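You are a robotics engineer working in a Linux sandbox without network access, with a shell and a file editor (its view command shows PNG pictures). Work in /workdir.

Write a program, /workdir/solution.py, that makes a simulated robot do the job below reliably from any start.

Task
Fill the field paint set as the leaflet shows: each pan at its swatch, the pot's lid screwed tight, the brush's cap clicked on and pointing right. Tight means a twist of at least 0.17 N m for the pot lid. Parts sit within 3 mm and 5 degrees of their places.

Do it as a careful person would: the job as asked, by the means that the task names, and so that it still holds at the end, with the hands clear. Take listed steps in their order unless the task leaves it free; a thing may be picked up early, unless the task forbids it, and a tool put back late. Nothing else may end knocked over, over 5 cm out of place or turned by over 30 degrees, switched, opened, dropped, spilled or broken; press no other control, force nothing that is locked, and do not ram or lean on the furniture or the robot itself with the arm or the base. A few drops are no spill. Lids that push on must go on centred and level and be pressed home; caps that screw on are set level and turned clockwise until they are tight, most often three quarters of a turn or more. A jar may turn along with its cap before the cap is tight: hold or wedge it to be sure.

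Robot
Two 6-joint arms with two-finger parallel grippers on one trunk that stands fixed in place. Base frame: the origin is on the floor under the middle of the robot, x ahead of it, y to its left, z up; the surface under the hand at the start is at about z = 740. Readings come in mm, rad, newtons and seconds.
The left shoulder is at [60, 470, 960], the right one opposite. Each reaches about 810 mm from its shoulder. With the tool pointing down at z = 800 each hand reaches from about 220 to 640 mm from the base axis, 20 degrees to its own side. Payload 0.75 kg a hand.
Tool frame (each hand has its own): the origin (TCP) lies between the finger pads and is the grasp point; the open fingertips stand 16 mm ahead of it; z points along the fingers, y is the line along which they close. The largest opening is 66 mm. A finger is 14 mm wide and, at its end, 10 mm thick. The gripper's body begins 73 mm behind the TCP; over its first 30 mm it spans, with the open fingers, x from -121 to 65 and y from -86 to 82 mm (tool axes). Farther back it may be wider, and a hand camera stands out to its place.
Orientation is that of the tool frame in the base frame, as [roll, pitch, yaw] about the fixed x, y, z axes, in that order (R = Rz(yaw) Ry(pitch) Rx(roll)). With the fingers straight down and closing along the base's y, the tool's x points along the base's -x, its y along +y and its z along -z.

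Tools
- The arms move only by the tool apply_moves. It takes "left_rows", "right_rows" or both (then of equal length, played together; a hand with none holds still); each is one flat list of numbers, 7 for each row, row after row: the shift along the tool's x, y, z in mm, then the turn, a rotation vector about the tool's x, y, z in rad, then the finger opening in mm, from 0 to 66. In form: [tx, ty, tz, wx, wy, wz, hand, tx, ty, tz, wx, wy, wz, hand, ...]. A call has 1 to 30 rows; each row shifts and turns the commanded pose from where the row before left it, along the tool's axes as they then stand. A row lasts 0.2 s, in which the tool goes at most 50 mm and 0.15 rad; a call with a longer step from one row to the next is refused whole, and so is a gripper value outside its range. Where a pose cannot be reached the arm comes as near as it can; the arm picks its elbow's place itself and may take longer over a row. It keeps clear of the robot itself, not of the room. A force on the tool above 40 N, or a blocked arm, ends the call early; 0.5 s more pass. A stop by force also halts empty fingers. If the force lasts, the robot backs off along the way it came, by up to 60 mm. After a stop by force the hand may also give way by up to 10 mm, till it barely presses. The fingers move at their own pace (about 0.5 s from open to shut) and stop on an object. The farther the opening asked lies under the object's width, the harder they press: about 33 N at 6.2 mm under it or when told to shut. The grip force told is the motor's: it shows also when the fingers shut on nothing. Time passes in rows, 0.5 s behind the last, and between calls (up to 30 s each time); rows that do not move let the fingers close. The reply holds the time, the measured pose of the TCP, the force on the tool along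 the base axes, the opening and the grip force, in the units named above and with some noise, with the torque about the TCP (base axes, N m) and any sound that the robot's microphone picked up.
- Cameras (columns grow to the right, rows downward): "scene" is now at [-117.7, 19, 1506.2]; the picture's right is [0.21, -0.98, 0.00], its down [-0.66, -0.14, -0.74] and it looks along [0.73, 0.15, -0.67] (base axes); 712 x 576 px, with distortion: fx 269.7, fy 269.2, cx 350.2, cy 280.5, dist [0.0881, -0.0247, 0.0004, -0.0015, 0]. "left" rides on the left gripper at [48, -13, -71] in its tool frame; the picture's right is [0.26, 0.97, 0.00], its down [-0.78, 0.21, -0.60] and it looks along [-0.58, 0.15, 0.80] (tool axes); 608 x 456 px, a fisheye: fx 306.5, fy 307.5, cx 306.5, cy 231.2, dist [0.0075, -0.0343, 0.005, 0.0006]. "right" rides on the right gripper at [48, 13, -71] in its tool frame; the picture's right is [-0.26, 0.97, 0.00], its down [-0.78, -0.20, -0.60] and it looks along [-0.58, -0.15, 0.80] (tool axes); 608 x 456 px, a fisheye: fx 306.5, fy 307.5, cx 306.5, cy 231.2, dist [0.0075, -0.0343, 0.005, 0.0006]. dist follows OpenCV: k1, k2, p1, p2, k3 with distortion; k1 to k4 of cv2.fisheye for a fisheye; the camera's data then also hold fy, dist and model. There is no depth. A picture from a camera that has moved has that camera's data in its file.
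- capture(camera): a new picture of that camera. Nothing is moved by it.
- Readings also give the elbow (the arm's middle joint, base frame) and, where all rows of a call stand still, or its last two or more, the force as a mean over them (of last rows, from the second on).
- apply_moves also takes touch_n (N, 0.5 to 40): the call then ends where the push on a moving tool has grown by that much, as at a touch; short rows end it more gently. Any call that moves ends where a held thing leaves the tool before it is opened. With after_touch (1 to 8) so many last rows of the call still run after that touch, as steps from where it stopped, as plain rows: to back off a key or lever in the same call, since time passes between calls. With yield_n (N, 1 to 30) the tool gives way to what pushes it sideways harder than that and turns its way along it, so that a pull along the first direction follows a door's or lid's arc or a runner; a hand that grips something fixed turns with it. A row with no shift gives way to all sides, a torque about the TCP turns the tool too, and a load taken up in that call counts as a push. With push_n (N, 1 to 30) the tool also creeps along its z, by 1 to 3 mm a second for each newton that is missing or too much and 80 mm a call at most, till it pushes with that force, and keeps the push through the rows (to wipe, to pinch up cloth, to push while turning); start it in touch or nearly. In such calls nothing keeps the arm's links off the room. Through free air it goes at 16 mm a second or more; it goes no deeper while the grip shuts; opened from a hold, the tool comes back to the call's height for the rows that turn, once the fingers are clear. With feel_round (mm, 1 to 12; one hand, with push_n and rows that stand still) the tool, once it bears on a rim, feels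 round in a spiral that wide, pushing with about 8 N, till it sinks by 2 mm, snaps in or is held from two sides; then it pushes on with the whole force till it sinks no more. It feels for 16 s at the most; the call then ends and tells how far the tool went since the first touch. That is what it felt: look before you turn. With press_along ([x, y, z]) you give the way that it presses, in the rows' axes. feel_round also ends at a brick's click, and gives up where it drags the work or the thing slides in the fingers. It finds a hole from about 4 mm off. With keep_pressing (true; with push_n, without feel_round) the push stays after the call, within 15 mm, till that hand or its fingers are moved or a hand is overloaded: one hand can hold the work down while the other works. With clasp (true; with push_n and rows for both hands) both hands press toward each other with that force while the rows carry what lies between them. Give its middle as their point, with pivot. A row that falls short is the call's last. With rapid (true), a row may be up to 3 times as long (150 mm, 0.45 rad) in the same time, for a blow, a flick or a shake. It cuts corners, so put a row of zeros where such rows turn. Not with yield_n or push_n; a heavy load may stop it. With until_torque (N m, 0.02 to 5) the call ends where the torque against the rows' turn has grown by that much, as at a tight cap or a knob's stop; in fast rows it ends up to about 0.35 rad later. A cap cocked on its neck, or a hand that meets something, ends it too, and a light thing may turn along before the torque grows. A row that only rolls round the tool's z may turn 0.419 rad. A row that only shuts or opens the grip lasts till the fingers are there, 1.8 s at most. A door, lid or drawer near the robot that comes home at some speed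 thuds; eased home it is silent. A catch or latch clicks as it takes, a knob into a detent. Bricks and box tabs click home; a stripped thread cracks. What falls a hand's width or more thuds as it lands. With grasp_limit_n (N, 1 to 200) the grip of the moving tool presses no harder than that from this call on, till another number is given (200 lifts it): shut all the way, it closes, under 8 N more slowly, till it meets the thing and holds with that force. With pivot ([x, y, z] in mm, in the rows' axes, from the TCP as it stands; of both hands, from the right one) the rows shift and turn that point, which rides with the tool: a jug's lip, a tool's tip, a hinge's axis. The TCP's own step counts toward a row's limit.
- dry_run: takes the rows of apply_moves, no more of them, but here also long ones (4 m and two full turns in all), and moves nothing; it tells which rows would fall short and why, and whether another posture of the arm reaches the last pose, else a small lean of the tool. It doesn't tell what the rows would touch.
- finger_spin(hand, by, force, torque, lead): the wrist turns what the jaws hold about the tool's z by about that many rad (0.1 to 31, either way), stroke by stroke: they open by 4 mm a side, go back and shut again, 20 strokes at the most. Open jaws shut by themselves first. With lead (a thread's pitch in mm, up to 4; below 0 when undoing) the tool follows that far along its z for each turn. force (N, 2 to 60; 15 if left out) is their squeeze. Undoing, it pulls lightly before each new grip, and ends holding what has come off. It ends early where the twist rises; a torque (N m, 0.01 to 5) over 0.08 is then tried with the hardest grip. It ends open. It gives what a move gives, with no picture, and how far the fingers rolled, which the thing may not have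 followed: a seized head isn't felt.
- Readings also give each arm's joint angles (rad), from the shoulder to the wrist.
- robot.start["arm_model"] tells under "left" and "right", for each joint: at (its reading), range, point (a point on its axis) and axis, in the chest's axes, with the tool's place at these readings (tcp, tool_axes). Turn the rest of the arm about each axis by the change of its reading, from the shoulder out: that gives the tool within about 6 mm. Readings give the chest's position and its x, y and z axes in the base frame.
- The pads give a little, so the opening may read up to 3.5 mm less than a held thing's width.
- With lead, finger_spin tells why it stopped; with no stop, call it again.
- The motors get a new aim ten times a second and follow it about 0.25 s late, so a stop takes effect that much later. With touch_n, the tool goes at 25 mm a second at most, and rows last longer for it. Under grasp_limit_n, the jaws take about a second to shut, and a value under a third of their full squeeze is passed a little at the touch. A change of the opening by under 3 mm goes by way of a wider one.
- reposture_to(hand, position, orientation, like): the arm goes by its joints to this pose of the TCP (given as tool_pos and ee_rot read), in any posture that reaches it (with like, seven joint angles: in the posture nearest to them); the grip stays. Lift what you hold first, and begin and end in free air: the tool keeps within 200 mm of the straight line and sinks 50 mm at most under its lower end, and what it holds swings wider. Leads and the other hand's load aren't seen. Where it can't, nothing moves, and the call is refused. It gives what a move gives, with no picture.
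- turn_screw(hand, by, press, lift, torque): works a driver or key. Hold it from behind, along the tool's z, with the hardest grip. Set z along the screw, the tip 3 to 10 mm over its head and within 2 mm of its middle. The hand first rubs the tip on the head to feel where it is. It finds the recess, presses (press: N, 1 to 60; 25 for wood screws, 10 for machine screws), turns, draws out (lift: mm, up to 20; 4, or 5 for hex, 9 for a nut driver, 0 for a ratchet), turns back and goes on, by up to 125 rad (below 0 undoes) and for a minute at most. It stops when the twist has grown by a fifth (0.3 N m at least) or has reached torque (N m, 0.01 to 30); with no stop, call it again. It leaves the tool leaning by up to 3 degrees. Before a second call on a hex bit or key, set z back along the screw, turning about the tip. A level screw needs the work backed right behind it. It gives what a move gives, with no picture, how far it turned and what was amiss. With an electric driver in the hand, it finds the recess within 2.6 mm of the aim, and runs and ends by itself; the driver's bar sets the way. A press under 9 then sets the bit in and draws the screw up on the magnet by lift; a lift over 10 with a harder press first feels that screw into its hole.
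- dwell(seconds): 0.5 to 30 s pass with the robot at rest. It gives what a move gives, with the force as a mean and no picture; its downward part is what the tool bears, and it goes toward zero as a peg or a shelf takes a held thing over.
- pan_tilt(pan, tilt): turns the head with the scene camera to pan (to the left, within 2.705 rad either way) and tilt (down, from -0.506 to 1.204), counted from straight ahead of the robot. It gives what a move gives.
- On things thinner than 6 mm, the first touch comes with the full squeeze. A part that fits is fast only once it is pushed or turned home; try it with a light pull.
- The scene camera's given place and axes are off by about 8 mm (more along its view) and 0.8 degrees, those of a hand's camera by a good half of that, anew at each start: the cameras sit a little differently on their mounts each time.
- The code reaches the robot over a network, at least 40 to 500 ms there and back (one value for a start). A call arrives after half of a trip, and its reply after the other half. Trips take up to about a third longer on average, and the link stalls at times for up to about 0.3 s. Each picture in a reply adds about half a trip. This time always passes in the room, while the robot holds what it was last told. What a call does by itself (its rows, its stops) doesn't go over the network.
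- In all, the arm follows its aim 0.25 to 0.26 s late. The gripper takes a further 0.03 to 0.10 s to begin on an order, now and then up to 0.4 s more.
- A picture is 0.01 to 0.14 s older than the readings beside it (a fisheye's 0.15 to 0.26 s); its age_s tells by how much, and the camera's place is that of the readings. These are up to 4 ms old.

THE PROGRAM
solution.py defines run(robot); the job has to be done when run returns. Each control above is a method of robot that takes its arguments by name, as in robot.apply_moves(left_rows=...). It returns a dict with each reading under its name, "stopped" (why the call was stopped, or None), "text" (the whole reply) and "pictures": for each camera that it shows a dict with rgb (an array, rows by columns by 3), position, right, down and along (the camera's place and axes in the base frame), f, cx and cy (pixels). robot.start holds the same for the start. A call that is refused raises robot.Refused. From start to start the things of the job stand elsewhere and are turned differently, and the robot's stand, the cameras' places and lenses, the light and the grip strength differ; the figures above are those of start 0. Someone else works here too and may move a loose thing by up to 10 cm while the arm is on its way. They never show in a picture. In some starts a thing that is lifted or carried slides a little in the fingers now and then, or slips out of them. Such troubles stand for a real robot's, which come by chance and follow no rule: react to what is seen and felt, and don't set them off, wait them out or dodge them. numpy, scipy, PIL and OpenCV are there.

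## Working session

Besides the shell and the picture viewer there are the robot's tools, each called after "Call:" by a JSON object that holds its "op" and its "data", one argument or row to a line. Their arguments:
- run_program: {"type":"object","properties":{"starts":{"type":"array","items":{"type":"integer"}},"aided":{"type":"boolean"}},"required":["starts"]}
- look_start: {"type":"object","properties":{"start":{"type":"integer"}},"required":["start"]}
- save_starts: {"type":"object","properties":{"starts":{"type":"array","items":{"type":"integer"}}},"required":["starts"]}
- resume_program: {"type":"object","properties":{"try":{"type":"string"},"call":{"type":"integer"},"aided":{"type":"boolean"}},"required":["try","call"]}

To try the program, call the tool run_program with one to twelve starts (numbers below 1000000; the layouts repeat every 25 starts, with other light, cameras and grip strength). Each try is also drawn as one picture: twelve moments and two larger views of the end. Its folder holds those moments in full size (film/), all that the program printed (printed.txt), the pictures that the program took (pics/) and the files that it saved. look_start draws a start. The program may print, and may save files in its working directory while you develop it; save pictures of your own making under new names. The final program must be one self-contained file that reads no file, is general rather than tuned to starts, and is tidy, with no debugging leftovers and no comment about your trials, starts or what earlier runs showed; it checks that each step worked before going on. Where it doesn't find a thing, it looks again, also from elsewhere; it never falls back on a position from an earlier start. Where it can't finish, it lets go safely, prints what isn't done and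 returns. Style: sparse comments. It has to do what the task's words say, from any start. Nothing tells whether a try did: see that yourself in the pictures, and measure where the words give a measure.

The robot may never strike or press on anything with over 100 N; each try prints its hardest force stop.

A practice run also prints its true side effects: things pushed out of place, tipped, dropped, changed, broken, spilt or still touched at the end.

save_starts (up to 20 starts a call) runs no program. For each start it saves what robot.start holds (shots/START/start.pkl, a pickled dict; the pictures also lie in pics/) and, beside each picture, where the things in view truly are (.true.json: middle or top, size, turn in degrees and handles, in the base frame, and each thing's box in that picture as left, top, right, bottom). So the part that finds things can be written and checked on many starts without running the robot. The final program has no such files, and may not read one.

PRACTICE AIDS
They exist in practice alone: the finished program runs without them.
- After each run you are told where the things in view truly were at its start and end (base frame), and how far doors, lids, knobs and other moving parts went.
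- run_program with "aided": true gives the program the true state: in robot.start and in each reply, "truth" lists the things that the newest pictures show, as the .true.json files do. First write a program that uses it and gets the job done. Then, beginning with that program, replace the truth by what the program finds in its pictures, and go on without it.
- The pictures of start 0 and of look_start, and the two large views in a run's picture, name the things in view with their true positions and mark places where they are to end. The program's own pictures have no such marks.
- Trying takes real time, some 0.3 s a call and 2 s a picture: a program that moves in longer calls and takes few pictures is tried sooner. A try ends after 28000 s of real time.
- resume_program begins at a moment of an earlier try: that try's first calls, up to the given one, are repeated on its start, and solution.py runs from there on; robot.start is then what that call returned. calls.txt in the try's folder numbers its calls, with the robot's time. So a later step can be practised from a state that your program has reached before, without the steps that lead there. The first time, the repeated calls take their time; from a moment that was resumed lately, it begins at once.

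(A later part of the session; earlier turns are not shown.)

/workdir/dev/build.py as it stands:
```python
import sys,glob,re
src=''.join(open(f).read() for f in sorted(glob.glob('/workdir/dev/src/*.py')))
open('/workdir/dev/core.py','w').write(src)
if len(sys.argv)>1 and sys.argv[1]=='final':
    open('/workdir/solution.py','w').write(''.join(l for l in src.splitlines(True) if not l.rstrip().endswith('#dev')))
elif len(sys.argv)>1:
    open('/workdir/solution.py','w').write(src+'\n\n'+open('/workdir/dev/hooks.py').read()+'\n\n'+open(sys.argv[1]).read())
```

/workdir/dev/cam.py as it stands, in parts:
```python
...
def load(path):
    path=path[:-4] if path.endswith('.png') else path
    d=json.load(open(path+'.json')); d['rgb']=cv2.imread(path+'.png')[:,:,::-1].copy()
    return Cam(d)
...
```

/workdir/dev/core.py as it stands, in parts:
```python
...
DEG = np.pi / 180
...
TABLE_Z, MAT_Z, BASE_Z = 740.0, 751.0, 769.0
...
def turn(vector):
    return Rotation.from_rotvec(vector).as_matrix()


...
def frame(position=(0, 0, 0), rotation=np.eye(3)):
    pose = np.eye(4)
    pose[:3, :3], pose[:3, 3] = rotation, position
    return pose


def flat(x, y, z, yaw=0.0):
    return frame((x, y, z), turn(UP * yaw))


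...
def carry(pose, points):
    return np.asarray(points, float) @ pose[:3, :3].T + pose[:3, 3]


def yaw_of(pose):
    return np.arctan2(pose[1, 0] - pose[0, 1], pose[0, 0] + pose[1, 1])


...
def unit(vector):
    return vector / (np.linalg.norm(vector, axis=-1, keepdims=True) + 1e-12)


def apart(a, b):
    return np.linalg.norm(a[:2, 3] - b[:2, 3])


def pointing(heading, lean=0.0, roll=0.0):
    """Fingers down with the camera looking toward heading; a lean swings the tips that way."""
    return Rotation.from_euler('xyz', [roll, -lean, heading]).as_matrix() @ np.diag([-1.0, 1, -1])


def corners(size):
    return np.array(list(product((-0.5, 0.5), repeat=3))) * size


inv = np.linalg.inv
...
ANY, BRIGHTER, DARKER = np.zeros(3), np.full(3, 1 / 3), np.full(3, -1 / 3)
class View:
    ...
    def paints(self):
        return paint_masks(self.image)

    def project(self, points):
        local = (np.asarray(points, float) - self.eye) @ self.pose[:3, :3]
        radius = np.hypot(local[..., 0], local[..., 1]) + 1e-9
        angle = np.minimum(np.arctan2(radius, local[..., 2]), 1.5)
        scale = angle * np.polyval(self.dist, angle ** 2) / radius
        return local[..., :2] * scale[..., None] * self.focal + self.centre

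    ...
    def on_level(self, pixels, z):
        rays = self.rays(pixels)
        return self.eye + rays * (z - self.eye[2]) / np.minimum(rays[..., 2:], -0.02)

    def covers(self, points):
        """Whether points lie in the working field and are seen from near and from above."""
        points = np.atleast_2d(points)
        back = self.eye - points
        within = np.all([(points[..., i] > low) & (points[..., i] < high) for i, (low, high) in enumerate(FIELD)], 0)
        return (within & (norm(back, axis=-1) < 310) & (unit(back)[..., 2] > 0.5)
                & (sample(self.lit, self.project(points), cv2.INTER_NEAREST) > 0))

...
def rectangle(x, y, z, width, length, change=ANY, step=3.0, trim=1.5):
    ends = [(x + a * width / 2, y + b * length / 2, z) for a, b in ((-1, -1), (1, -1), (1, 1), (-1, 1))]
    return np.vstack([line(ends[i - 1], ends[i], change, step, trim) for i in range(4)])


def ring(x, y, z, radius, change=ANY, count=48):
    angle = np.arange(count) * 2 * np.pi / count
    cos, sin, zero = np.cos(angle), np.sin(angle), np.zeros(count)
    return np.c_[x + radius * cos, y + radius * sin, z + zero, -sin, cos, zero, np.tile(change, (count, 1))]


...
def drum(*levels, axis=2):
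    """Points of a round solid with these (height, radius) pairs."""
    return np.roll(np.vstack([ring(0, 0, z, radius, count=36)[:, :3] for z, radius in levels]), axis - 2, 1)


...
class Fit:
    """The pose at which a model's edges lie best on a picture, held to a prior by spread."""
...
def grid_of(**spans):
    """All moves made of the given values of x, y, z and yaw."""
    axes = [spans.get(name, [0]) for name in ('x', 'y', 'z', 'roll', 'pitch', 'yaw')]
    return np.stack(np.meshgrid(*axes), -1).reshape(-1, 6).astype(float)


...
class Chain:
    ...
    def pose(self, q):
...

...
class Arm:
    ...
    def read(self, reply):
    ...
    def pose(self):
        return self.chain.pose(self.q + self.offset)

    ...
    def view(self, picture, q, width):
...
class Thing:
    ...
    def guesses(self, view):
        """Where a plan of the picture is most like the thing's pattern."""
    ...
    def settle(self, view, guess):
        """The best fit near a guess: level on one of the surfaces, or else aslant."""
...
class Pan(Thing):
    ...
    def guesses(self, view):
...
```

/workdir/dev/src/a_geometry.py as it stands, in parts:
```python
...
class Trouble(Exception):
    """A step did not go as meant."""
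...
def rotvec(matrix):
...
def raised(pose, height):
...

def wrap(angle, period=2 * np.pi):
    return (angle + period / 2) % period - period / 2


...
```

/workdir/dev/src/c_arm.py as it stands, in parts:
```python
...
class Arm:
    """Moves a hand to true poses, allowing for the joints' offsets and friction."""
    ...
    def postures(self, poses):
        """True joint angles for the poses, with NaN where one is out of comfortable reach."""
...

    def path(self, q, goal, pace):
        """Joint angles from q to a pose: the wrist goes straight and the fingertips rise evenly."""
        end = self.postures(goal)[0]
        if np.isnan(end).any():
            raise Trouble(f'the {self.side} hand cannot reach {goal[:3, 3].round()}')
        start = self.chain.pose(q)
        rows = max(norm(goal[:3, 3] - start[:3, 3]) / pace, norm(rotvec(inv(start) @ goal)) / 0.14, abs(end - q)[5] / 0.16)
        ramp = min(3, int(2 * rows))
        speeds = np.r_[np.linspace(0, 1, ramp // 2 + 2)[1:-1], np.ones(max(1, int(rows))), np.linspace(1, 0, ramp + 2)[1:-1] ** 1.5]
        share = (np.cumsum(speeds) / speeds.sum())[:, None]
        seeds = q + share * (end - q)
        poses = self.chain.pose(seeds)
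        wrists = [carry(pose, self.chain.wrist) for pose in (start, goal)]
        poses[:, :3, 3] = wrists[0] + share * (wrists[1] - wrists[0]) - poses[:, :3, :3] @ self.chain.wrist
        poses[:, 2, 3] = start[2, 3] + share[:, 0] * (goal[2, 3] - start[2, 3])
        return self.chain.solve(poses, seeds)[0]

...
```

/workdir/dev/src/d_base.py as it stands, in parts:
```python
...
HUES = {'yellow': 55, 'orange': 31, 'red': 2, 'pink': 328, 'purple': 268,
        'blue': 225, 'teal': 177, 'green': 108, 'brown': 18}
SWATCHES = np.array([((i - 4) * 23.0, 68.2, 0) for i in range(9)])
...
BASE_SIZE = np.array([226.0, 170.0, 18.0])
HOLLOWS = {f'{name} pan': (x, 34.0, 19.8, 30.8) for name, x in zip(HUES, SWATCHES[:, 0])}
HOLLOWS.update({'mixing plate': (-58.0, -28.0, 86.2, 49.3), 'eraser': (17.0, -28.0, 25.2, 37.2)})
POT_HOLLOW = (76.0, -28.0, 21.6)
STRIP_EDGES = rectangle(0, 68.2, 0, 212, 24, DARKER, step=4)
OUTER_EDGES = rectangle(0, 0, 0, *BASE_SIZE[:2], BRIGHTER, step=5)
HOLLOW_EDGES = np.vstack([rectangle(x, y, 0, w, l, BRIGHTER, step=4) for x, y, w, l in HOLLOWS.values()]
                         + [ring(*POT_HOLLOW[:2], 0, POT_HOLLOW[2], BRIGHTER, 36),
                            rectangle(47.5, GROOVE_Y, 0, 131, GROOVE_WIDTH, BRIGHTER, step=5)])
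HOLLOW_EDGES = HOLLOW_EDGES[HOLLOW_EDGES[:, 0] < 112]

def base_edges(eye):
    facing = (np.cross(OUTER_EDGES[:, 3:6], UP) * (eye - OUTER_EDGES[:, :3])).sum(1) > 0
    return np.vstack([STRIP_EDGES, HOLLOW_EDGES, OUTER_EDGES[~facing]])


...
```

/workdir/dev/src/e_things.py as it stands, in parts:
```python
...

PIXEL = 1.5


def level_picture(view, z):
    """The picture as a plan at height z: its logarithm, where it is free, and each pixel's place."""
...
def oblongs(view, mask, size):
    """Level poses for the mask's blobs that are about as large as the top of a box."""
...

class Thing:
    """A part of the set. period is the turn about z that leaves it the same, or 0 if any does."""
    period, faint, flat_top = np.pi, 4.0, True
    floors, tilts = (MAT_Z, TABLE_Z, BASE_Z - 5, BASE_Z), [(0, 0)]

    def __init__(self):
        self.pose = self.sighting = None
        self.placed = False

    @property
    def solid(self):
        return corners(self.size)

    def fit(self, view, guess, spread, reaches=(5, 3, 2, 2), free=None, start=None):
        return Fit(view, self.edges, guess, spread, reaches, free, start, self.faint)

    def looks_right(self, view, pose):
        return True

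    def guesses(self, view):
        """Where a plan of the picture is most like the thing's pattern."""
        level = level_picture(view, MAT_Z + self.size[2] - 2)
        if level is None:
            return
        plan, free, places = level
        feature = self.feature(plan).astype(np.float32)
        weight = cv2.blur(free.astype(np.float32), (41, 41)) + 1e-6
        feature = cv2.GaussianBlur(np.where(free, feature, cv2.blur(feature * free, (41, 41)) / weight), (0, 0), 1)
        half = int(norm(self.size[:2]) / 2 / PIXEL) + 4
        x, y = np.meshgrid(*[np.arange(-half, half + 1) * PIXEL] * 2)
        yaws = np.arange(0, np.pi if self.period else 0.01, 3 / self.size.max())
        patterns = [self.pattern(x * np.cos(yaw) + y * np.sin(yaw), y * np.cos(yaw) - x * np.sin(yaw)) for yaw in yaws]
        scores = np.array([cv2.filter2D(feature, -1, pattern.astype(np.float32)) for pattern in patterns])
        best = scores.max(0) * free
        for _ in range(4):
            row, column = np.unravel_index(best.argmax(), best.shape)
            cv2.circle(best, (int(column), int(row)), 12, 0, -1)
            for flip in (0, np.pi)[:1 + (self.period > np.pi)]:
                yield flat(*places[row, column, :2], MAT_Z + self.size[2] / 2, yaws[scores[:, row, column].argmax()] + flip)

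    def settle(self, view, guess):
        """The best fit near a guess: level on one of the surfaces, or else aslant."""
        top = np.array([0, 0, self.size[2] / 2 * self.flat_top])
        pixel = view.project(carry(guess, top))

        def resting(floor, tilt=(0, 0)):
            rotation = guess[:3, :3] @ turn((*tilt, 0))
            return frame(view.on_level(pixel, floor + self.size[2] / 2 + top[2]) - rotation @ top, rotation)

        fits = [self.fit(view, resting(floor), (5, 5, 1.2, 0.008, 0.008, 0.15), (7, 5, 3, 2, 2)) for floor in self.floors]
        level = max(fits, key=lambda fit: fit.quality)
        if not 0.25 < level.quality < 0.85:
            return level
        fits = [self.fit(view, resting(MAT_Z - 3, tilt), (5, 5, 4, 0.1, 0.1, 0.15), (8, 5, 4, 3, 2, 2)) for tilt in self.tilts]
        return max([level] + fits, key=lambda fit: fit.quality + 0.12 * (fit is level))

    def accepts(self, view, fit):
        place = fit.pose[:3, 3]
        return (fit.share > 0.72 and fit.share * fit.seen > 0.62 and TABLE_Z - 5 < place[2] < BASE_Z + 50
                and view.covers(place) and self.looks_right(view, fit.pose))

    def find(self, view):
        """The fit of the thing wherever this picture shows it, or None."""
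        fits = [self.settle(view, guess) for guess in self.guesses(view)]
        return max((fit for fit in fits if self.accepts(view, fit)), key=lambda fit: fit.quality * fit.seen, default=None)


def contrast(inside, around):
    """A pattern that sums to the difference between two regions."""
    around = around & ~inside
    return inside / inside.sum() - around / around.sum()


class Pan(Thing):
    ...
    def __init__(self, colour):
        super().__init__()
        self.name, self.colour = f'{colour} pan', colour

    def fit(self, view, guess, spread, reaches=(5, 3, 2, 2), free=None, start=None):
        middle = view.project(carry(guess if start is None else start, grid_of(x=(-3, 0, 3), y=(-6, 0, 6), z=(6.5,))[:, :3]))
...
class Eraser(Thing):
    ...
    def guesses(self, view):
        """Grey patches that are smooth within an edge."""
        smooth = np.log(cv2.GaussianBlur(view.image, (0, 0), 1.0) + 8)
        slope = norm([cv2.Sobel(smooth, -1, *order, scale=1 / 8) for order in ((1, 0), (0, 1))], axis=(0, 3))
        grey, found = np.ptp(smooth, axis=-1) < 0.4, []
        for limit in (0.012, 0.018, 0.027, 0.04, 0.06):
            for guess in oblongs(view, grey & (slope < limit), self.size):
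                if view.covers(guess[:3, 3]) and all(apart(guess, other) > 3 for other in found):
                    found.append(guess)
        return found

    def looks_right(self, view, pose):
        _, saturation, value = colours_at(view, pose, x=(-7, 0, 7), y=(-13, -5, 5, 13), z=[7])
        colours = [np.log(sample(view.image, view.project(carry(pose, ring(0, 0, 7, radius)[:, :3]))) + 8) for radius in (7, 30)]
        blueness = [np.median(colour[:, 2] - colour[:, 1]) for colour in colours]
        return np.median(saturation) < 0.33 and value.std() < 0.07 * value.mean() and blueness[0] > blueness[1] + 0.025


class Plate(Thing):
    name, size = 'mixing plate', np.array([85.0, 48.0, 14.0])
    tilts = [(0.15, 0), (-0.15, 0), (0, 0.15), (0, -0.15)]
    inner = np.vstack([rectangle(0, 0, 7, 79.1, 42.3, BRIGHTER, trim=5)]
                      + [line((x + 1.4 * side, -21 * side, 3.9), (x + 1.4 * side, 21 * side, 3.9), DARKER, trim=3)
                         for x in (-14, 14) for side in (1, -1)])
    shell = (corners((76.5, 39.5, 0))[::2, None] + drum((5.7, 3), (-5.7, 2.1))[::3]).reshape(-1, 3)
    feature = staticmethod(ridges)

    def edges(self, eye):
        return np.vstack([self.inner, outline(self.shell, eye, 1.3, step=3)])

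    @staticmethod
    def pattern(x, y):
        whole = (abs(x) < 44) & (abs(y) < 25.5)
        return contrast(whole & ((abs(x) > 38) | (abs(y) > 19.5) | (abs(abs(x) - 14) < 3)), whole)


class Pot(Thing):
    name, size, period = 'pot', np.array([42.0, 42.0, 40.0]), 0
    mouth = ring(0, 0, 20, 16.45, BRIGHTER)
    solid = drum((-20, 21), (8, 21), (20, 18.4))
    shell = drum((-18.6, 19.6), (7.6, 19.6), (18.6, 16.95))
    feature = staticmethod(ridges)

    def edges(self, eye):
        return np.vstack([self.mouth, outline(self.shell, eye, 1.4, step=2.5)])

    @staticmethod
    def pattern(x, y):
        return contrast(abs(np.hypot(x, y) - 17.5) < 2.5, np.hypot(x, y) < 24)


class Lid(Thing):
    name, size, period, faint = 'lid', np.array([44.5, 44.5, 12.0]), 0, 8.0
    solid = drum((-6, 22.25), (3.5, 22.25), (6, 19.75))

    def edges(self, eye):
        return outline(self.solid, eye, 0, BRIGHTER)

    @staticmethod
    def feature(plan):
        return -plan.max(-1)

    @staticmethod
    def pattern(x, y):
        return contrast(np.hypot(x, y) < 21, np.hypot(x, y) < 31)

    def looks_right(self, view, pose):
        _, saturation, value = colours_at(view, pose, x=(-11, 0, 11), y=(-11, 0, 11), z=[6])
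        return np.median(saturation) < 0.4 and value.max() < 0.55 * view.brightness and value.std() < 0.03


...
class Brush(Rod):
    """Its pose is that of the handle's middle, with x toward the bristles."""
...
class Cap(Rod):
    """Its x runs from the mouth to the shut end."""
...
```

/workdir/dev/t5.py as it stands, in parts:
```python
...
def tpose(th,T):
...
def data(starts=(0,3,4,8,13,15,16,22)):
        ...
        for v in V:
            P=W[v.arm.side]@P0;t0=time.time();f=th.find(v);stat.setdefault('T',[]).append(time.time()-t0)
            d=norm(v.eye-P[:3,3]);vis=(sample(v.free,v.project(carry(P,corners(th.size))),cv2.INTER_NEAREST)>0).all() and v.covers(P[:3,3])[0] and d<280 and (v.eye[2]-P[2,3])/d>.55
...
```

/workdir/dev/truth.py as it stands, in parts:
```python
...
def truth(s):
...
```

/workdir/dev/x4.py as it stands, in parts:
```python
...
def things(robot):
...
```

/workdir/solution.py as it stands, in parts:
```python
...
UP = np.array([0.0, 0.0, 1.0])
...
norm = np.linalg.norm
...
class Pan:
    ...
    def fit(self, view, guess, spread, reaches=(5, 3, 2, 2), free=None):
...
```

```bash
cd /workdir/dev; cat > t9.py <<'E'
from t5 import *
for s,T,V,W in data((3,)):
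    for v in V[5:7]+V[-6:-4]:
        for c in list(HUES)[::2]:
            th=Pan(c);P=W[v.arm.side]@tpose(th,T)[0]
            for g in th.guesses(v):
                pixel=v.project(carry(g,(0,0,6.5)))
                F=[th.fit(v,frame(v.on_level(pixel,fl+13)-UP*6.5,g[:3,:3]),(5,5,1.2,.008,.008,.15),(7,5,3,2,2)) for fl in (740,751,764,769)]
                print(v.call,c,round(apart(g,P)),round(norm(v.eye-g[:3,3])),np.array([f.quality for f in F]),np.array([f.share for f in F]),th.settle(v,g).pose[2,3].round())
E
python t9.py
```

```text
18 yellow 127 213 [0.3  0.46 0.33 0.17] [0.35 0.52 0.3  0.18] 757.0
18 yellow 1 260 [0.79 0.72 0.46 0.45] [0.93 0.83 0.53 0.48] 747.0
18 red 144 229 [0.53 0.55 0.38 0.28] [0.6  0.7  0.4  0.32] 751.0
18 red 1 246 [0.93 0.82 0.45 0.48] [1.   1.   0.5  0.48] 747.0
18 purple 66 253 [0.78 0.56 0.38 0.38] [0.83 0.73 0.38 0.38] 747.0
18 teal 1 212 [0.8  0.9  0.32 0.54] [1.   1.   0.33 0.6 ] 756.0
18 brown 1 246 [0.9  0.83 0.45 0.48] [1.   1.   0.5  0.48] 747.0
44 yellow 1 287 [0.74 0.49 0.44 0.43] [0.97 0.6  0.48 0.45] 746.0
44 purple 70 232 [0.58 0.48 0.35 0.34] [0.62 0.58 0.38 0.37] 747.0
44 purple 1 228 [0.93 0.78 0.44 0.48] [1.   1.   0.48 0.48] 747.0
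44 teal 191 216 [0.72 0.61 0.25 0.34] [0.8  0.77 0.27 0.37] 747.0
46 teal 188 303 [0.55 0.49 0.39 0.38] [0.6  0.52 0.47 0.38] 746.0
```

```bash
cd /workdir/dev; python - <<'E'
s=open('src/e_things.py').read()
a=s.index("class Thing:");b=s.index("def contrast")
s=s[:a]+'''class Thing:
    """A part of the set, with its looks, the ways to hold it and its place in the base.

    period is the turn about z that leaves it the same, or 0 if any does; bite is how far above
    its bottom the fingertips end; headings are those from which the jaws can take it.
    """
    period, faint, flat_top, bite, rise = np.pi, 4.0, True, 7.0, 2.7
    floors, tilts = (MAT_Z, TABLE_Z, BASE_Z - DEPTH, BASE_Z), [(0, 0)]
    headings, leans = np.arange(4) * np.pi / 2, np.array([-16, -8, 0, 8, 16, 24, 31, 38, 45]) * DEG

    def __init__(self):
        self.pose = self.held = None
        self.placed = False
        if self.name in HOLLOWS:
            self.seat = flat(*HOLLOWS[self.name][:2], self.size[2] / 2 - DEPTH)
            self.room = np.array(HOLLOWS[self.name][2:])

    @property
    def solid(self):
        return corners(self.size)

    @property
    def box(self):
        low, high = self.solid.min(0), self.solid.max(0)
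        return self.pose @ frame((low + high) / 2), high - low, not self.period

    @property
    def turns(self):
        return np.array([flat(0, 0, 0, yaw) for yaw in np.arange(0, 6.2, self.period or np.pi / 8)])

    def grips(self):
        """Hand poses in the thing's frame."""
        return np.array([flat(0, 0, 0, heading) @ frame((3 * np.tan(lean), 0, self.bite - self.size[2] / 2 + 4 * abs(np.sin(lean))),
                                                        pointing(0, lean)) for heading in self.headings for lean in self.leans])

    def widths(self, grips):
        return np.where(np.abs(grips[..., 0, 1]) > 0.7, *self.size[:2])

    def corner(self, way):
        return np.r_[(way if self.period else unit(way)) * self.size[:2] / 2, -self.size[2] / 2]

    def tipped(self, way, inset, depth):
        """Its pose in the base, tipped so that a bottom corner leads into the hollow, inset from the walls."""
        lead = self.corner(way)[:2] * 2 / self.size[:2]
        slope = lead * self.rise / self.size[:2]
        rotation = turn((-slope[1], slope[0], 0))
        place = np.r_[self.seat[:2, 3] + lead * (self.room / 2 - inset), -depth]
        return frame(place - rotation @ self.corner(way), rotation)

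    def fit(self, view, guess, spread, reaches=(5, 3, 2, 2), free=None, start=None):
        return Fit(view, self.edges, guess, spread, reaches, free, start, self.faint)

    def looks_right(self, view, pose):
        return True

    def guesses(self, view, base):
        """Where a plan of the picture is most like the thing's pattern."""
        level = level_picture(view, MAT_Z + self.size[2] - 2)
        if level is None:
            return
        plan, free, places = level
        feature = self.feature(plan).astype(np.float32)
        weight = cv2.blur(free.astype(np.float32), (41, 41)) + 1e-6
        feature = cv2.GaussianBlur(np.where(free, feature, cv2.blur(feature * free, (41, 41)) / weight), (0, 0), 1)
        half = int(norm(self.size[:2]) / 2 / PIXEL) + 7
        x, y = np.meshgrid(*[np.arange(-half, half + 1) * PIXEL] * 2)
        yaws = np.arange(0, np.pi if self.period else 0.01, 5 / self.size.max())
        patterns = [self.pattern(x * np.cos(yaw) + y * np.sin(yaw), y * np.cos(yaw) - x * np.sin(yaw)) for yaw in yaws]
        scores = np.array([cv2.filter2D(feature, -1, pattern.astype(np.float32)) for pattern in patterns])
        best = scores.max(0) * free
        least = 0.5 * best.max()
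        for _ in range(4):
            row, column = np.unravel_index(best.argmax(), best.shape)
            guess = flat(*places[row, column, :2], MAT_Z + self.size[2] / 2, yaws[scores[:, row, column].argmax()])
            if best[row, column] > least and self.looks_right(view, guess):
                yield from [guess, guess @ flat(0, 0, 0, np.pi)][:1 + (self.period > np.pi)]
            cv2.circle(best, (int(column), int(row)), 12, 0, -1)

    def settle(self, view, guess, base):
        """The best fit near a guess: level on the surface under it, or else aslant."""
        top = np.array([0, 0, self.size[2] / 2 * self.flat_top])
        pixel = view.project(carry(guess, top))

        def resting(floor, tilt=(0, 0)):
            rotation = turn(UP * yaw_of(guess)) @ turn((*tilt, 0))
            return frame(view.on_level(pixel, floor + self.size[2] / 2 + top[2]) - rotation @ top, rotation)

        floors = [floor for floor in self.floors if (floor > MAT_Z + 10) == on_base(base, resting(floor))] or self.floors[:1]
        fits = [self.fit(view, resting(floor), (5, 5, 1.2, 0.008, 0.008, 0.15), (7, 5, 3, 2, 2)) for floor in floors]
        vague = (norm(view.eye - guess[:3, 3]) / 450) ** 2
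        level = max(fits, key=lambda fit: fit.quality + vague * (fit is fits[0]))
        if not 0.25 < level.quality < 0.85:
            return level
        fits = [self.fit(view, resting(np.mean(floors[:2]) + 2, tilt), (5, 5, 4, 0.1, 0.1, 0.15), (8, 5, 4, 3, 2, 2))
                for tilt in self.tilts]
        return max([level] + fits, key=lambda fit: fit.quality + max(0.12, vague) * (fit is level))

    def accepts(self, view, fit):
        place = fit.pose[:3, 3]
        return (fit.share > 0.72 and fit.share * fit.seen > 0.62 and TABLE_Z - 5 < place[2] < BASE_Z + 50
                and view.covers(place) and self.looks_right(view, fit.pose))

    def find(self, view, base):
        """The fit of the thing wherever this picture shows it, or None."""
        fits = [self.settle(view, guess, base) for guess in self.guesses(view, base)]
        return max((fit for fit in fits if self.accepts(view, fit)), key=lambda fit: fit.quality * fit.seen, default=None)


'''+s[b:]
s=s.replace('''        super().__init__()
        self.name, self.colour = f'{colour} pan', colour
''','''        self.name, self.colour = f'{colour} pan', colour
        super().__init__()
''').replace('''    def guesses(self, view):
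        return oblongs(view, view.paints[self.colour], self.size)
''','''    def guesses(self, view, base):
        for guess in oblongs(view, view.paints[self.colour], self.size):
            below = view.on_level(view.project(carry(guess, (0, 0, 6.5))), BASE_Z)
            if norm(carry(base, SWATCHES) - below, axis=1).min() > 7:
                yield guess
''').replace('''    def guesses(self, view):
        """Grey''','''    def guesses(self, view, base):
        """Grey''').replace("if view.covers(guess[:3, 3]) and all(apart","if view.covers(guess[:3, 3]) and self.looks_right(view, guess) and all(apart").replace("x=(-7, 0, 7), y=(-13, -5, 5, 13)","x=(-6, 0, 6), y=(-11, -4, 4, 11)").replace("blueness[1] + 0.025","blueness[1] + 0.025 and value.max() < 0.99")
s=s.replace('''    inner = np.vstack([rectangle(0, 0, 7, 79.1''','''    headings = (0, np.pi)
    inner = np.vstack([rectangle(0, 0, 7, 79.1''')
s=s.replace('''    mouth = ring(0, 0, 20''','''    bite, rise, headings = 22.0, 4.5, np.arange(16) * np.pi / 8
    mouth = ring(0, 0, 20''')
s=s.replace('''    solid = drum((-6, 22.25)''','''    bite, headings = 3.0, Pot.headings
    solid = drum((-6, 22.25)''')
open('src/e_things.py','w').write(s)
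s=open('src/d_base.py').read()
s=s.replace('''HOLLOWS.update({'mixing plate': (-58.0, -28.0, 86.2, 49.3), 'eraser': (17.0, -28.0, 25.2, 37.2)})
POT_HOLLOW = (76.0, -28.0, 21.6)
''','''HOLLOWS.update({'mixing plate': (-58.0, -28.0, 86.2, 49.3), 'eraser': (17.0, -28.0, 25.2, 37.2), 'pot': (76.0, -28.0, 43.2, 43.2)})
DEPTH = 5.0
''').replace('''[rectangle(x, y, 0, w, l, BRIGHTER, step=4) for x, y, w, l in HOLLOWS.values()]
                         + [ring(*POT_HOLLOW[:2], 0, POT_HOLLOW[2], BRIGHTER, 36),
                            rectangle(47.5''','''[ring(x, y, 0, w / 2, BRIGHTER, 36) if name == 'pot' else rectangle(x, y, 0, w, l, BRIGHTER, step=4)
                          for name, (x, y, w, l) in HOLLOWS.items()]
                         + [rectangle(47.5''').replace('''def base_edges(eye):''','''def on_base(base, pose):
    return (np.abs(carry(inv(base), pose[:3, 3])[:2]) < BASE_SIZE[:2] / 2).all()


def base_edges(eye):''')
open('src/d_base.py','w').write(s)
s=open('t5.py').read()
s=s.replace("f=th.find(v)","f=th.find(v,W[v.arm.side]@flat(*T['paint set base']['centre'][:2],BASE_Z,T['paint set base']['yaw']*DEG))")
open('t5.py','w').write(s)
E
python build.py; export OMP_NUM_THREADS=1 OPENBLAS_NUM_THREADS=1; (timeout 500 python t5.py Pan,Lid 'X-' b;timeout 200 python t5.py Lid,Pot q b ) > /tmp/a.txt &  timeout 300 python t5.py Eraser 'X-ytz' c; timeout 250 python t5.py Brush,Cap,Plate 'X-' b; wait; cat /tmp/a.txt
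```

```text
{'T': np.float64(0.2673687406561591), ' ': 151, 'o': 16, '-': 5, 'X': 4}
{'T': np.float64(0.03871532251136472), ' ': 1276, '-': 3, 'z': 38, 'o': 263, 't': 1, 'X': 3}
{'T': np.float64(0.22665014592084018), ' ': 295, 'o': 49, '-': 8}
```

```bash
cd /workdir/dev; sed -i 's/if view.covers(guess\[:3, 3\]) and self.looks_right(view, guess) and all(apart/if view.covers(guess[:3, 3]) and all(apart/; s/ and value.max() < 0.99//' src/e_things.py
cat > src/f_scene.py <<'E'


# ---------------------------------------------------------------- what stands where, and what is in reach

PLAY = 9.0
HOVER = 40.0
HOPELESS = 60.0
WAYS = np.array([(-1.0, 1), (-1, -1), (1, 1), (1, -1)])
FINGER_POINTS = np.array([(-5 - 0.35 * back + across * (10 + 0.56 * back), side * (0.08 * back + out * (2 + 0.34 * back)), -back)
                          for back, side, across, out in product((0, 4, 9, 15, 22, 30, 40, 52, 66), (1, -1), (0, 0.5, 1), (0, 1))])
FINGER_SIDES = np.array([(0, side / 2, 0) for _, side, _ in product(range(9), (1, -1), range(6))])
BODY_POINTS = grid_of(x=np.linspace(-126, 64, 8), y=np.linspace(-88, 88, 7), z=(-86, -120))[:, :3]


def hand_points(hands, openings):
    """Points all over the hand, for each of its poses and openings."""
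    jaws = FINGER_POINTS + FINGER_SIDES * np.broadcast_to(openings, len(hands))[:, None, None]
    points = np.concatenate([jaws, np.broadcast_to(BODY_POINTS, (len(hands), *BODY_POINTS.shape))], 1)
    return points @ hands[:, :3, :3].transpose(0, 2, 1) + hands[:, None, :3, 3]


def gaps(points, box):
    """How far points lie outside a box or an upright cylinder."""
    pose, size, is_round = box
    local = np.abs(carry(inv(pose), points))
    out = local - size / 2
    if is_round:
        out = np.stack([norm(local[..., :2], axis=-1) - size[0] / 2, out[..., 2]], -1)
    return norm(np.maximum(out, 0), axis=-1) + np.minimum(out.max(-1), 0)


def slant(grips):
    return np.arccos(np.clip(-grips[..., 2, 2], -1, 1))


class Scene:
    """What is known of the table, and the choice of grips and places that follows from it."""

    def __init__(self, arms):
        self.arms = arms
        self.pans = [Pan(colour) for colour in HUES]
        self.eraser, self.plate, self.pot, self.lid, self.brush, self.cap = Eraser(), Plate(), Pot(), Lid(), Brush(), Cap()
        self.things = self.pans + [self.eraser, self.plate, self.pot, self.lid, self.brush, self.cap]
        self.base = self.mat = None
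        self.fixtures = []

    def standing(self, *ignored):
        return [thing for thing in self.things if thing.pose is not None and thing.held is None and thing not in ignored]

    def boxes(self, *ignored):
        return [(raised(self.base, -9), BASE_SIZE, False)] + self.fixtures + [thing.box for thing in self.standing(*ignored)]

    def move_base(self, pose):
        for thing in self.standing():
            if thing.placed:
                thing.pose = pose @ inv(self.base) @ thing.pose
        self.base = pose

    def note_furniture(self):
        """The mat lies at least under what stands level on it, the rods' rests under them, the leaflet behind it all."""
        level = [thing for thing in self.standing(self.plate, self.eraser) if thing.box[0][2, 3] - thing.size[2] / 2 > MAT_Z - 4]
        points = np.vstack([carry(self.base, corners(BASE_SIZE))] + [carry(thing.pose, thing.solid) for thing in level])
        self.mat = cv2.convexHull(points[:, :2].astype(np.float32))
        self.fixtures.append((frame((points[:, 0].max() + 140, self.base[1, 3], 900)), np.array([100, 500, 320]), False))
        for rod, places in ((self.brush, (-26, 26)), (self.cap, (-21, 21))):
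            if rod.pose is not None:
                self.fixtures += [(rod.pose @ frame((x, 0, -7)), np.array([6, 23, 14]), False) for x in places]

    def clearances(self, points, ignored=(), floor=MAT_Z):
        """For each set of points, its distance from each obstacle."""
        return np.stack([points[..., 2].min(-1) - floor] + [gaps(points, box).min(-1) for box in self.boxes(*ignored)], -1)

    def effort(self, arm, hands, openings, ignored=(), floor=MAT_Z):
        """A cost for each of these poses: it grows as the arm nears its limits or the hand nears things."""
        cost = np.full(len(hands), np.inf)
        above = hands + frame(UP * HOVER, np.zeros((3, 3))) * [[1], [1], [1], [0]]
        stretch = np.maximum(arm.chain.stretch(hands), arm.chain.stretch(above))
        near = np.flatnonzero(stretch < arm.chain.reach - 10)
        if len(near):
            q = arm.postures(hands[near])
            points = hand_points(hands[near], np.broadcast_to(openings, len(hands))[near])
            cost[near] = ((np.maximum(0, stretch[near] - arm.chain.reach + 45) / 15) ** 2 + (q[:, 5] / 2.2) ** 4
                          + (np.maximum(0, 0.7 - q[:, 4]) / 0.2) ** 2 + (slant(hands[near]) / 0.4) ** 2
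                          + (10 * np.exp(-self.clearances(points, ignored, floor) / 1.8)).sum(-1))
        return np.nan_to_num(cost, nan=np.inf, posinf=np.inf)

    def taking(self, arm, thing, pose, grips):
        floor = min(MAT_Z, carry(pose, thing.solid)[:, 2].min()) - 2
        return self.effort(arm, pose @ grips, thing.widths(grips) + PLAY, [thing], floor)

    def seating(self, arm, thing, grips, widths):
        """For each grip, the least cost of putting the thing in its place, and that place's turn and way."""
        choices = list(product(thing.turns, thing.ways(self)))
        hands = np.array([self.base @ thing.arrival(way) @ spin @ grips for spin, way in choices])
        costs = self.effort(arm, hands.reshape(-1, 4, 4), np.tile(widths + thing.let_go, len(choices)), thing.meets(self))
        costs = costs.reshape(len(choices), -1) + thing.awkwardness(grips)
        return costs.min(0), [choices[i] for i in costs.argmin(0)]

    def spare_places(self, thing):
        """Free spots on the mat, those nearest to the thing's place first."""
        low, high = self.mat.min((0, 1)), self.mat.max((0, 1))
        spots = grid_of(x=np.arange(low[0], high[0], 24), y=np.arange(low[1], high[1], 24), z=[MAT_Z + thing.size[2] / 2])[:, :3]
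        radius = norm(thing.solid[:, :2], axis=1).max()
        inside = np.array([cv2.pointPolygonTest(self.mat, spot[:2], True) for spot in spots]) > min(radius, 20) - 5
        free = self.clearances(spots[:, None], [thing], 0).min(-1) > radius + 7
        return spots[inside & free]

    def plan(self, thing):
        """The arm and grip to take a thing with, and where to set it down first if one move will not do."""
        grips = thing.grips()
        widths = thing.widths(grips)
        take = {arm: self.taking(arm, thing, thing.pose, grips) + arm.detour(raised(thing.pose, HOVER) @ grips) for arm in self.arms}
        seat = {arm: self.seating(arm, thing, grips, widths)[0] for arm in self.arms}
        best = min(((costs.min(), arm, grips[costs.argmin()], None) for arm in self.arms for costs in [take[arm] + seat[arm]]),
                   key=lambda option: option[0])
        spots = self.spare_places(thing)
        for first, second in product(self.arms, repeat=2):
            least = take[first].min() + seat[second].min() + 7 + 2 * (first is not second)
            if least >= min(best[0], HOPELESS) or not len(spots):
                continue
            firsts, seconds = (np.argsort(costs)[:14] for costs in (take[first], seat[second]))
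            far = sum(np.maximum(0, norm((spots - arm.chain.shoulder)[:, :2], axis=1) - 500) ** 2 for arm in (first, second))
            for spot in spots[np.argsort(far + norm(spots - self.base[:3, 3], axis=1))[:5]]:
                for yaw in np.arange(0, thing.period or 0.1, np.pi / 8):
                    rest = flat(*spot, yaw)
                    there = np.min([self.taking(first, thing, rest @ spin, grips[firsts]) for spin in thing.turns], 0) + take[first][firsts]
                    onward = self.taking(second, thing, rest, grips[seconds]) + seat[second][seconds]
                    cost = there.min() + onward.min() + 7 + 2 * (first is not second)
                    if cost < best[0]:
                        best = cost, first, grips[firsts[there.argmin()]], rest
        if best[0] > HOPELESS:
            raise Trouble(f'no way was found to bring the {thing.name} to its place')
        return best
E
python - <<'E'
s=open('/workdir/dev/src/e_things.py').read()
s=s.replace('''    def fit(self, view, guess, spread, reaches=(5, 3, 2, 2), free=None, start=None):
        return Fit(view, self.edges''','''    def ways(self, scene):
        return WAYS

    def arrival(self, way):
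        return self.tipped(way, 0.5, 3.5)

    def meets(self, scene):
        """The things that the hand may come close to as this one goes in."""
        return [self]

    def awkwardness(self, grips):
        return (np.maximum(0, slant(grips) - 0.35) / 0.12) ** 2

    def fit(self, view, guess, spread, reaches=(5, 3, 2, 2), free=None, start=None):
        return Fit(view, self.edges''',1)
s=s.replace("    period, faint, flat_top, bite, rise = np.pi, 4.0, True, 7.0, 2.7\n","    period, faint, flat_top, bite, rise, let_go = np.pi, 4.0, True, 7.0, 2.7, 7.0\n")
s=s.replace('''        super().__init__()

    def fit(self''','''        super().__init__()

    def ways(self, scene):
        """Toward a filled neighbour, so that the raised side hangs over an empty slot."""
        after = scene.pans[scene.pans.index(self) + 1:][:1]
        return WAYS[2:] if after and after[0].placed else WAYS[:2]

    def awkwardness(self, grips):
        return super().awkwardness(grips) + 4 * (self.widths(grips) < 25)

    def fit(self''')
s=s.replace("PIXEL = 1.5\n","PIXEL = 1.5\nWAYS = np.array([(-1.0, 1), (-1, -1), (1, 1), (1, -1)])\n")
open('/workdir/dev/src/e_things.py','w').write(s)
s=open('/workdir/dev/src/f_scene.py').read()
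s=s.replace("WAYS = np.array([(-1.0, 1), (-1, -1), (1, 1), (1, -1)])\n","")
a=s.index("def slant");b=s.index("class Scene");sl=s[a:b];s=s[:a]+s[b:]
s=s.replace("        above = hands + frame(UP * HOVER, np.zeros((3, 3))) * [[1], [1], [1], [0]]\n","").replace("arm.chain.stretch(above)","arm.chain.stretch(frame(UP * HOVER) @ hands)")
open('/workdir/dev/src/f_scene.py','w').write(s)
s=open('/workdir/dev/src/a_geometry.py').read()
s=s.replace("def wrap(",sl.replace("grips","hands").replace("def slant(hands):\n",'def slant(hands):\n    """How far fingers point from straight down."""\n')+"def wrap(")
open('/workdir/dev/src/a_geometry.py','w').write(s)
s=open('/workdir/dev/src/c_arm.py').read()
s=s.replace('''    def path(self''','''    def detour(self, poses):
        """A small cost for the way from here to each pose."""
        pose = self.pose
        way = norm(poses[:, :3, 3] - pose[:3, 3], axis=1) + 150 * norm(rotvec(inv(pose) @ poses), axis=1)
        return 2.5 * way / (way + 30) + way / 1000

    def path(self''')
open('/workdir/dev/src/c_arm.py','w').write(s)
E
cat > p1.py <<'E'
from t5 import *
from truth import truth
import types
def scene(s):
    R=types.SimpleNamespace(start=pickle.load(open(f'/workdir/shots/{s}/start.pkl','rb')))
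    arms=[Arm(R,h) for h in('left','right')];S=Scene(arms);T=truth(s);t=T['paint set base']
    S.base=flat(*t['centre'][:2],BASE_Z,t['yaw']*DEG)
    for th in S.things: th.pose=tpose(th,T)[0]
    S.note_furniture();return S
if __name__=='__main__':
  for s in range(int(sys.argv[1]),25,2):
    S=scene(s);out='';t0=time.time()
    for th in S.things[:12]:
        for k in range(4):
            try: c,a,g,rest=S.plan(th)
            except Trouble: out+=' FAIL';break
            out+=f" {th.name[:2] if k==0 else '>'}{a.side[0].upper()}{slant(g)/DEG:.0f}:{c:.0f}"+('w' if th in S.pans and th.widths(g)<25 else '')
            if rest is None: break
            th.pose=rest
        th.pose=S.base@th.seat;th.placed=True
    print(s,out,f'{time.time()-t0:.0f}s',flush=True)
E
python build.py; export OMP_NUM_THREADS=1 OPENBLAS_NUM_THREADS=1; timeout 500 python p1.py 0 > /tmp/a.txt & timeout 500 python p1.py 1; wait; cat /tmp/a.txt
```

```text
1  FAIL orR31:10 reL31:14 piR16:6 puR24:8 blR24:8 teL16:6 grR45:21w >R8:4 brL24:10 erR8:4 miL0:4 poR0:3 25s
3  yeL31:14 orR24:7 reL16:12 piR16:5 puR16:5 blR16:10 teL16:7 grR31:17w >R8:4 brL24:12 erR8:4 miL0:4 poR0:3 17s
5  yeL31:14 orL31:12 reL31:19w >L8:4 piR31:13 puL24:12 blR24:6 teL0:5 grL31:15 brL16:6 erR0:4 miL0:4 poR0:3 15s
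7  yeL38:19 >L8:4 orR24:8 reL24:9 piR16:5 puR24:7 blR16:10 teL8:6 grR38:18w >R8:4 brL24:8 erR8:4 miL0:4 poR0:2 23s
9  yeR24:12w orR8:4 reL31:16w >L0:5 piR8:4 puR8:4 blR8:4 teL24:8 grR16:6 brR16:6 erR8:4 miL16:10 poR0:2 25s
11  FAIL orR24:10 reL24:10 piR16:6 puL31:13 blR16:12w >R8:4 teL16:6 grR45:21w >R8:4 brR31:11 erR8:4 miL8:4 poR0:2 28s
13  yeR24:13w orR8:5 reL31:12 piR8:4 puR8:4 blR8:4 teL16:7 grR24:7 brR24:6 erR8:4 miL0:4 poR0:3 16s
15  yeR38:16 orR24:7 reL38:19w >L0:4 piR16:5 puR24:6 blR8:4 teL24:8 grR24:10 brL31:17 erR8:4 miL0:4 poR0:3 17s
17  FAIL orR24:10 reL31:16w >L8:4 piR16:5 puR24:7 blR16:5 teL16:6 grR24:9 brL24:10 erR8:4 miL0:4 poR0:3 15s
19  yeR31:12 orR8:5 reR38:17 piR8:4 puR8:4 blR24:7 teR24:8 grR24:7 brR24:6 FAIL miL0:4 poR0:3 20s
21  yeR31:20w orR16:5 reL38:18w >L0:4 piR8:4 puR16:5 blR0:7 teL24:9 grR24:14w >R8:4 brR24:10 erR16:8 miL0:4 poR0:3 32s
23  FAIL orR24:6 reL31:13 piR16:5 puR24:6 blR24:6 teL16:7 grR31:17w >R8:4 brL24:12 erR8:4 miL0:4 poR8:3 23s
0  yeL31:13 orL31:12 reL24:14w >L8:4 piR8:15 >L16:6 puL24:9 blR24:18w >L16:6 teL8:4 FAIL brL8:5 erR38:18 miL8:4 poR0:2 43s
2  yeR38:22w >L8:5 orR16:5 reL31:13 piR8:4 puR16:5 blR16:10 teL31:13 grR8:4 brR31:11 erR8:4 miL0:4 poR8:3 15s
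4  yeR45:21w >R8:4 orR16:5 reL31:13 piR8:4 puR16:7 blR8:5 teL16:5 grR31:16w >R8:4 brL24:7 erL31:15 miL0:21 >L31:14 poR0:3 38s
6  yeL45:21 >L8:4 orR24:9 reL24:8 piR16:5 puR24:7 blR24:8 teL8:6 grR38:17 brL24:8 erR8:4 miL0:4 poR0:3 20s
8  yeR24:14w orR8:5 reL38:20 >L8:4 piR8:4 puR8:4 blR8:4 teL16:7 grR16:15w >R8:4 brR24:6 erR8:4 miL0:4 poR8:3 34s
10  FAIL orR24:7 reL24:9 piR16:5 puR24:15w >R8:4 blR16:5 teL16:7 grR38:19w >R8:4 brL31:13 erR8:4 miL0:4 poR0:3 28s
12  yeR24:14w orR8:5 reL31:16w >L8:5 piR8:4 puR8:4 blR8:7 teL16:7 grR24:7 brR24:6 erR8:4 FAIL poR8:3 26s
14  yeL31:15 orR24:12 reL24:9 piR16:6 puR24:7 blR16:15w >R8:4 teL16:6 grL38:21w >R8:4 brL24:9 erR8:4 miL0:4 poR0:3 28s
16  FAIL orR24:10 reL31:16w >L0:4 piR16:6 puR24:8 blR16:7 teL16:7 grR24:6 brL24:10 erR8:4 miL0:4 poR0:3 19s
18  FAIL orR24:10 reL38:17 >L8:4 piR16:5 puR31:11 blR16:5 teL16:6 grR31:13 brL24:13 erR16:5 miL8:4 poR0:3 23s
20  yeL24:8 orR24:10 reL8:11 piR24:6 puR24:6 blR24:9 teL0:5 grR38:18w >R8:4 brL8:6 erR8:4 miL0:4 poR0:2 24s
22  yeR38:17 orR24:7 reL31:17w >L0:5 piR16:5 puR24:10 blR8:4 teL16:7 grR31:16w >R8:4 brL24:12 erR16:5 miL0:4 poR0:3 23s
24  yeL38:19 orL31:12 reL24:14w >L8:4 piR31:11 puL31:15w >L8:4 blR31:18w >R16:6 teL0:5 FAIL brL16:6 erR16:11 miL0:4 poR0:3 24s
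```

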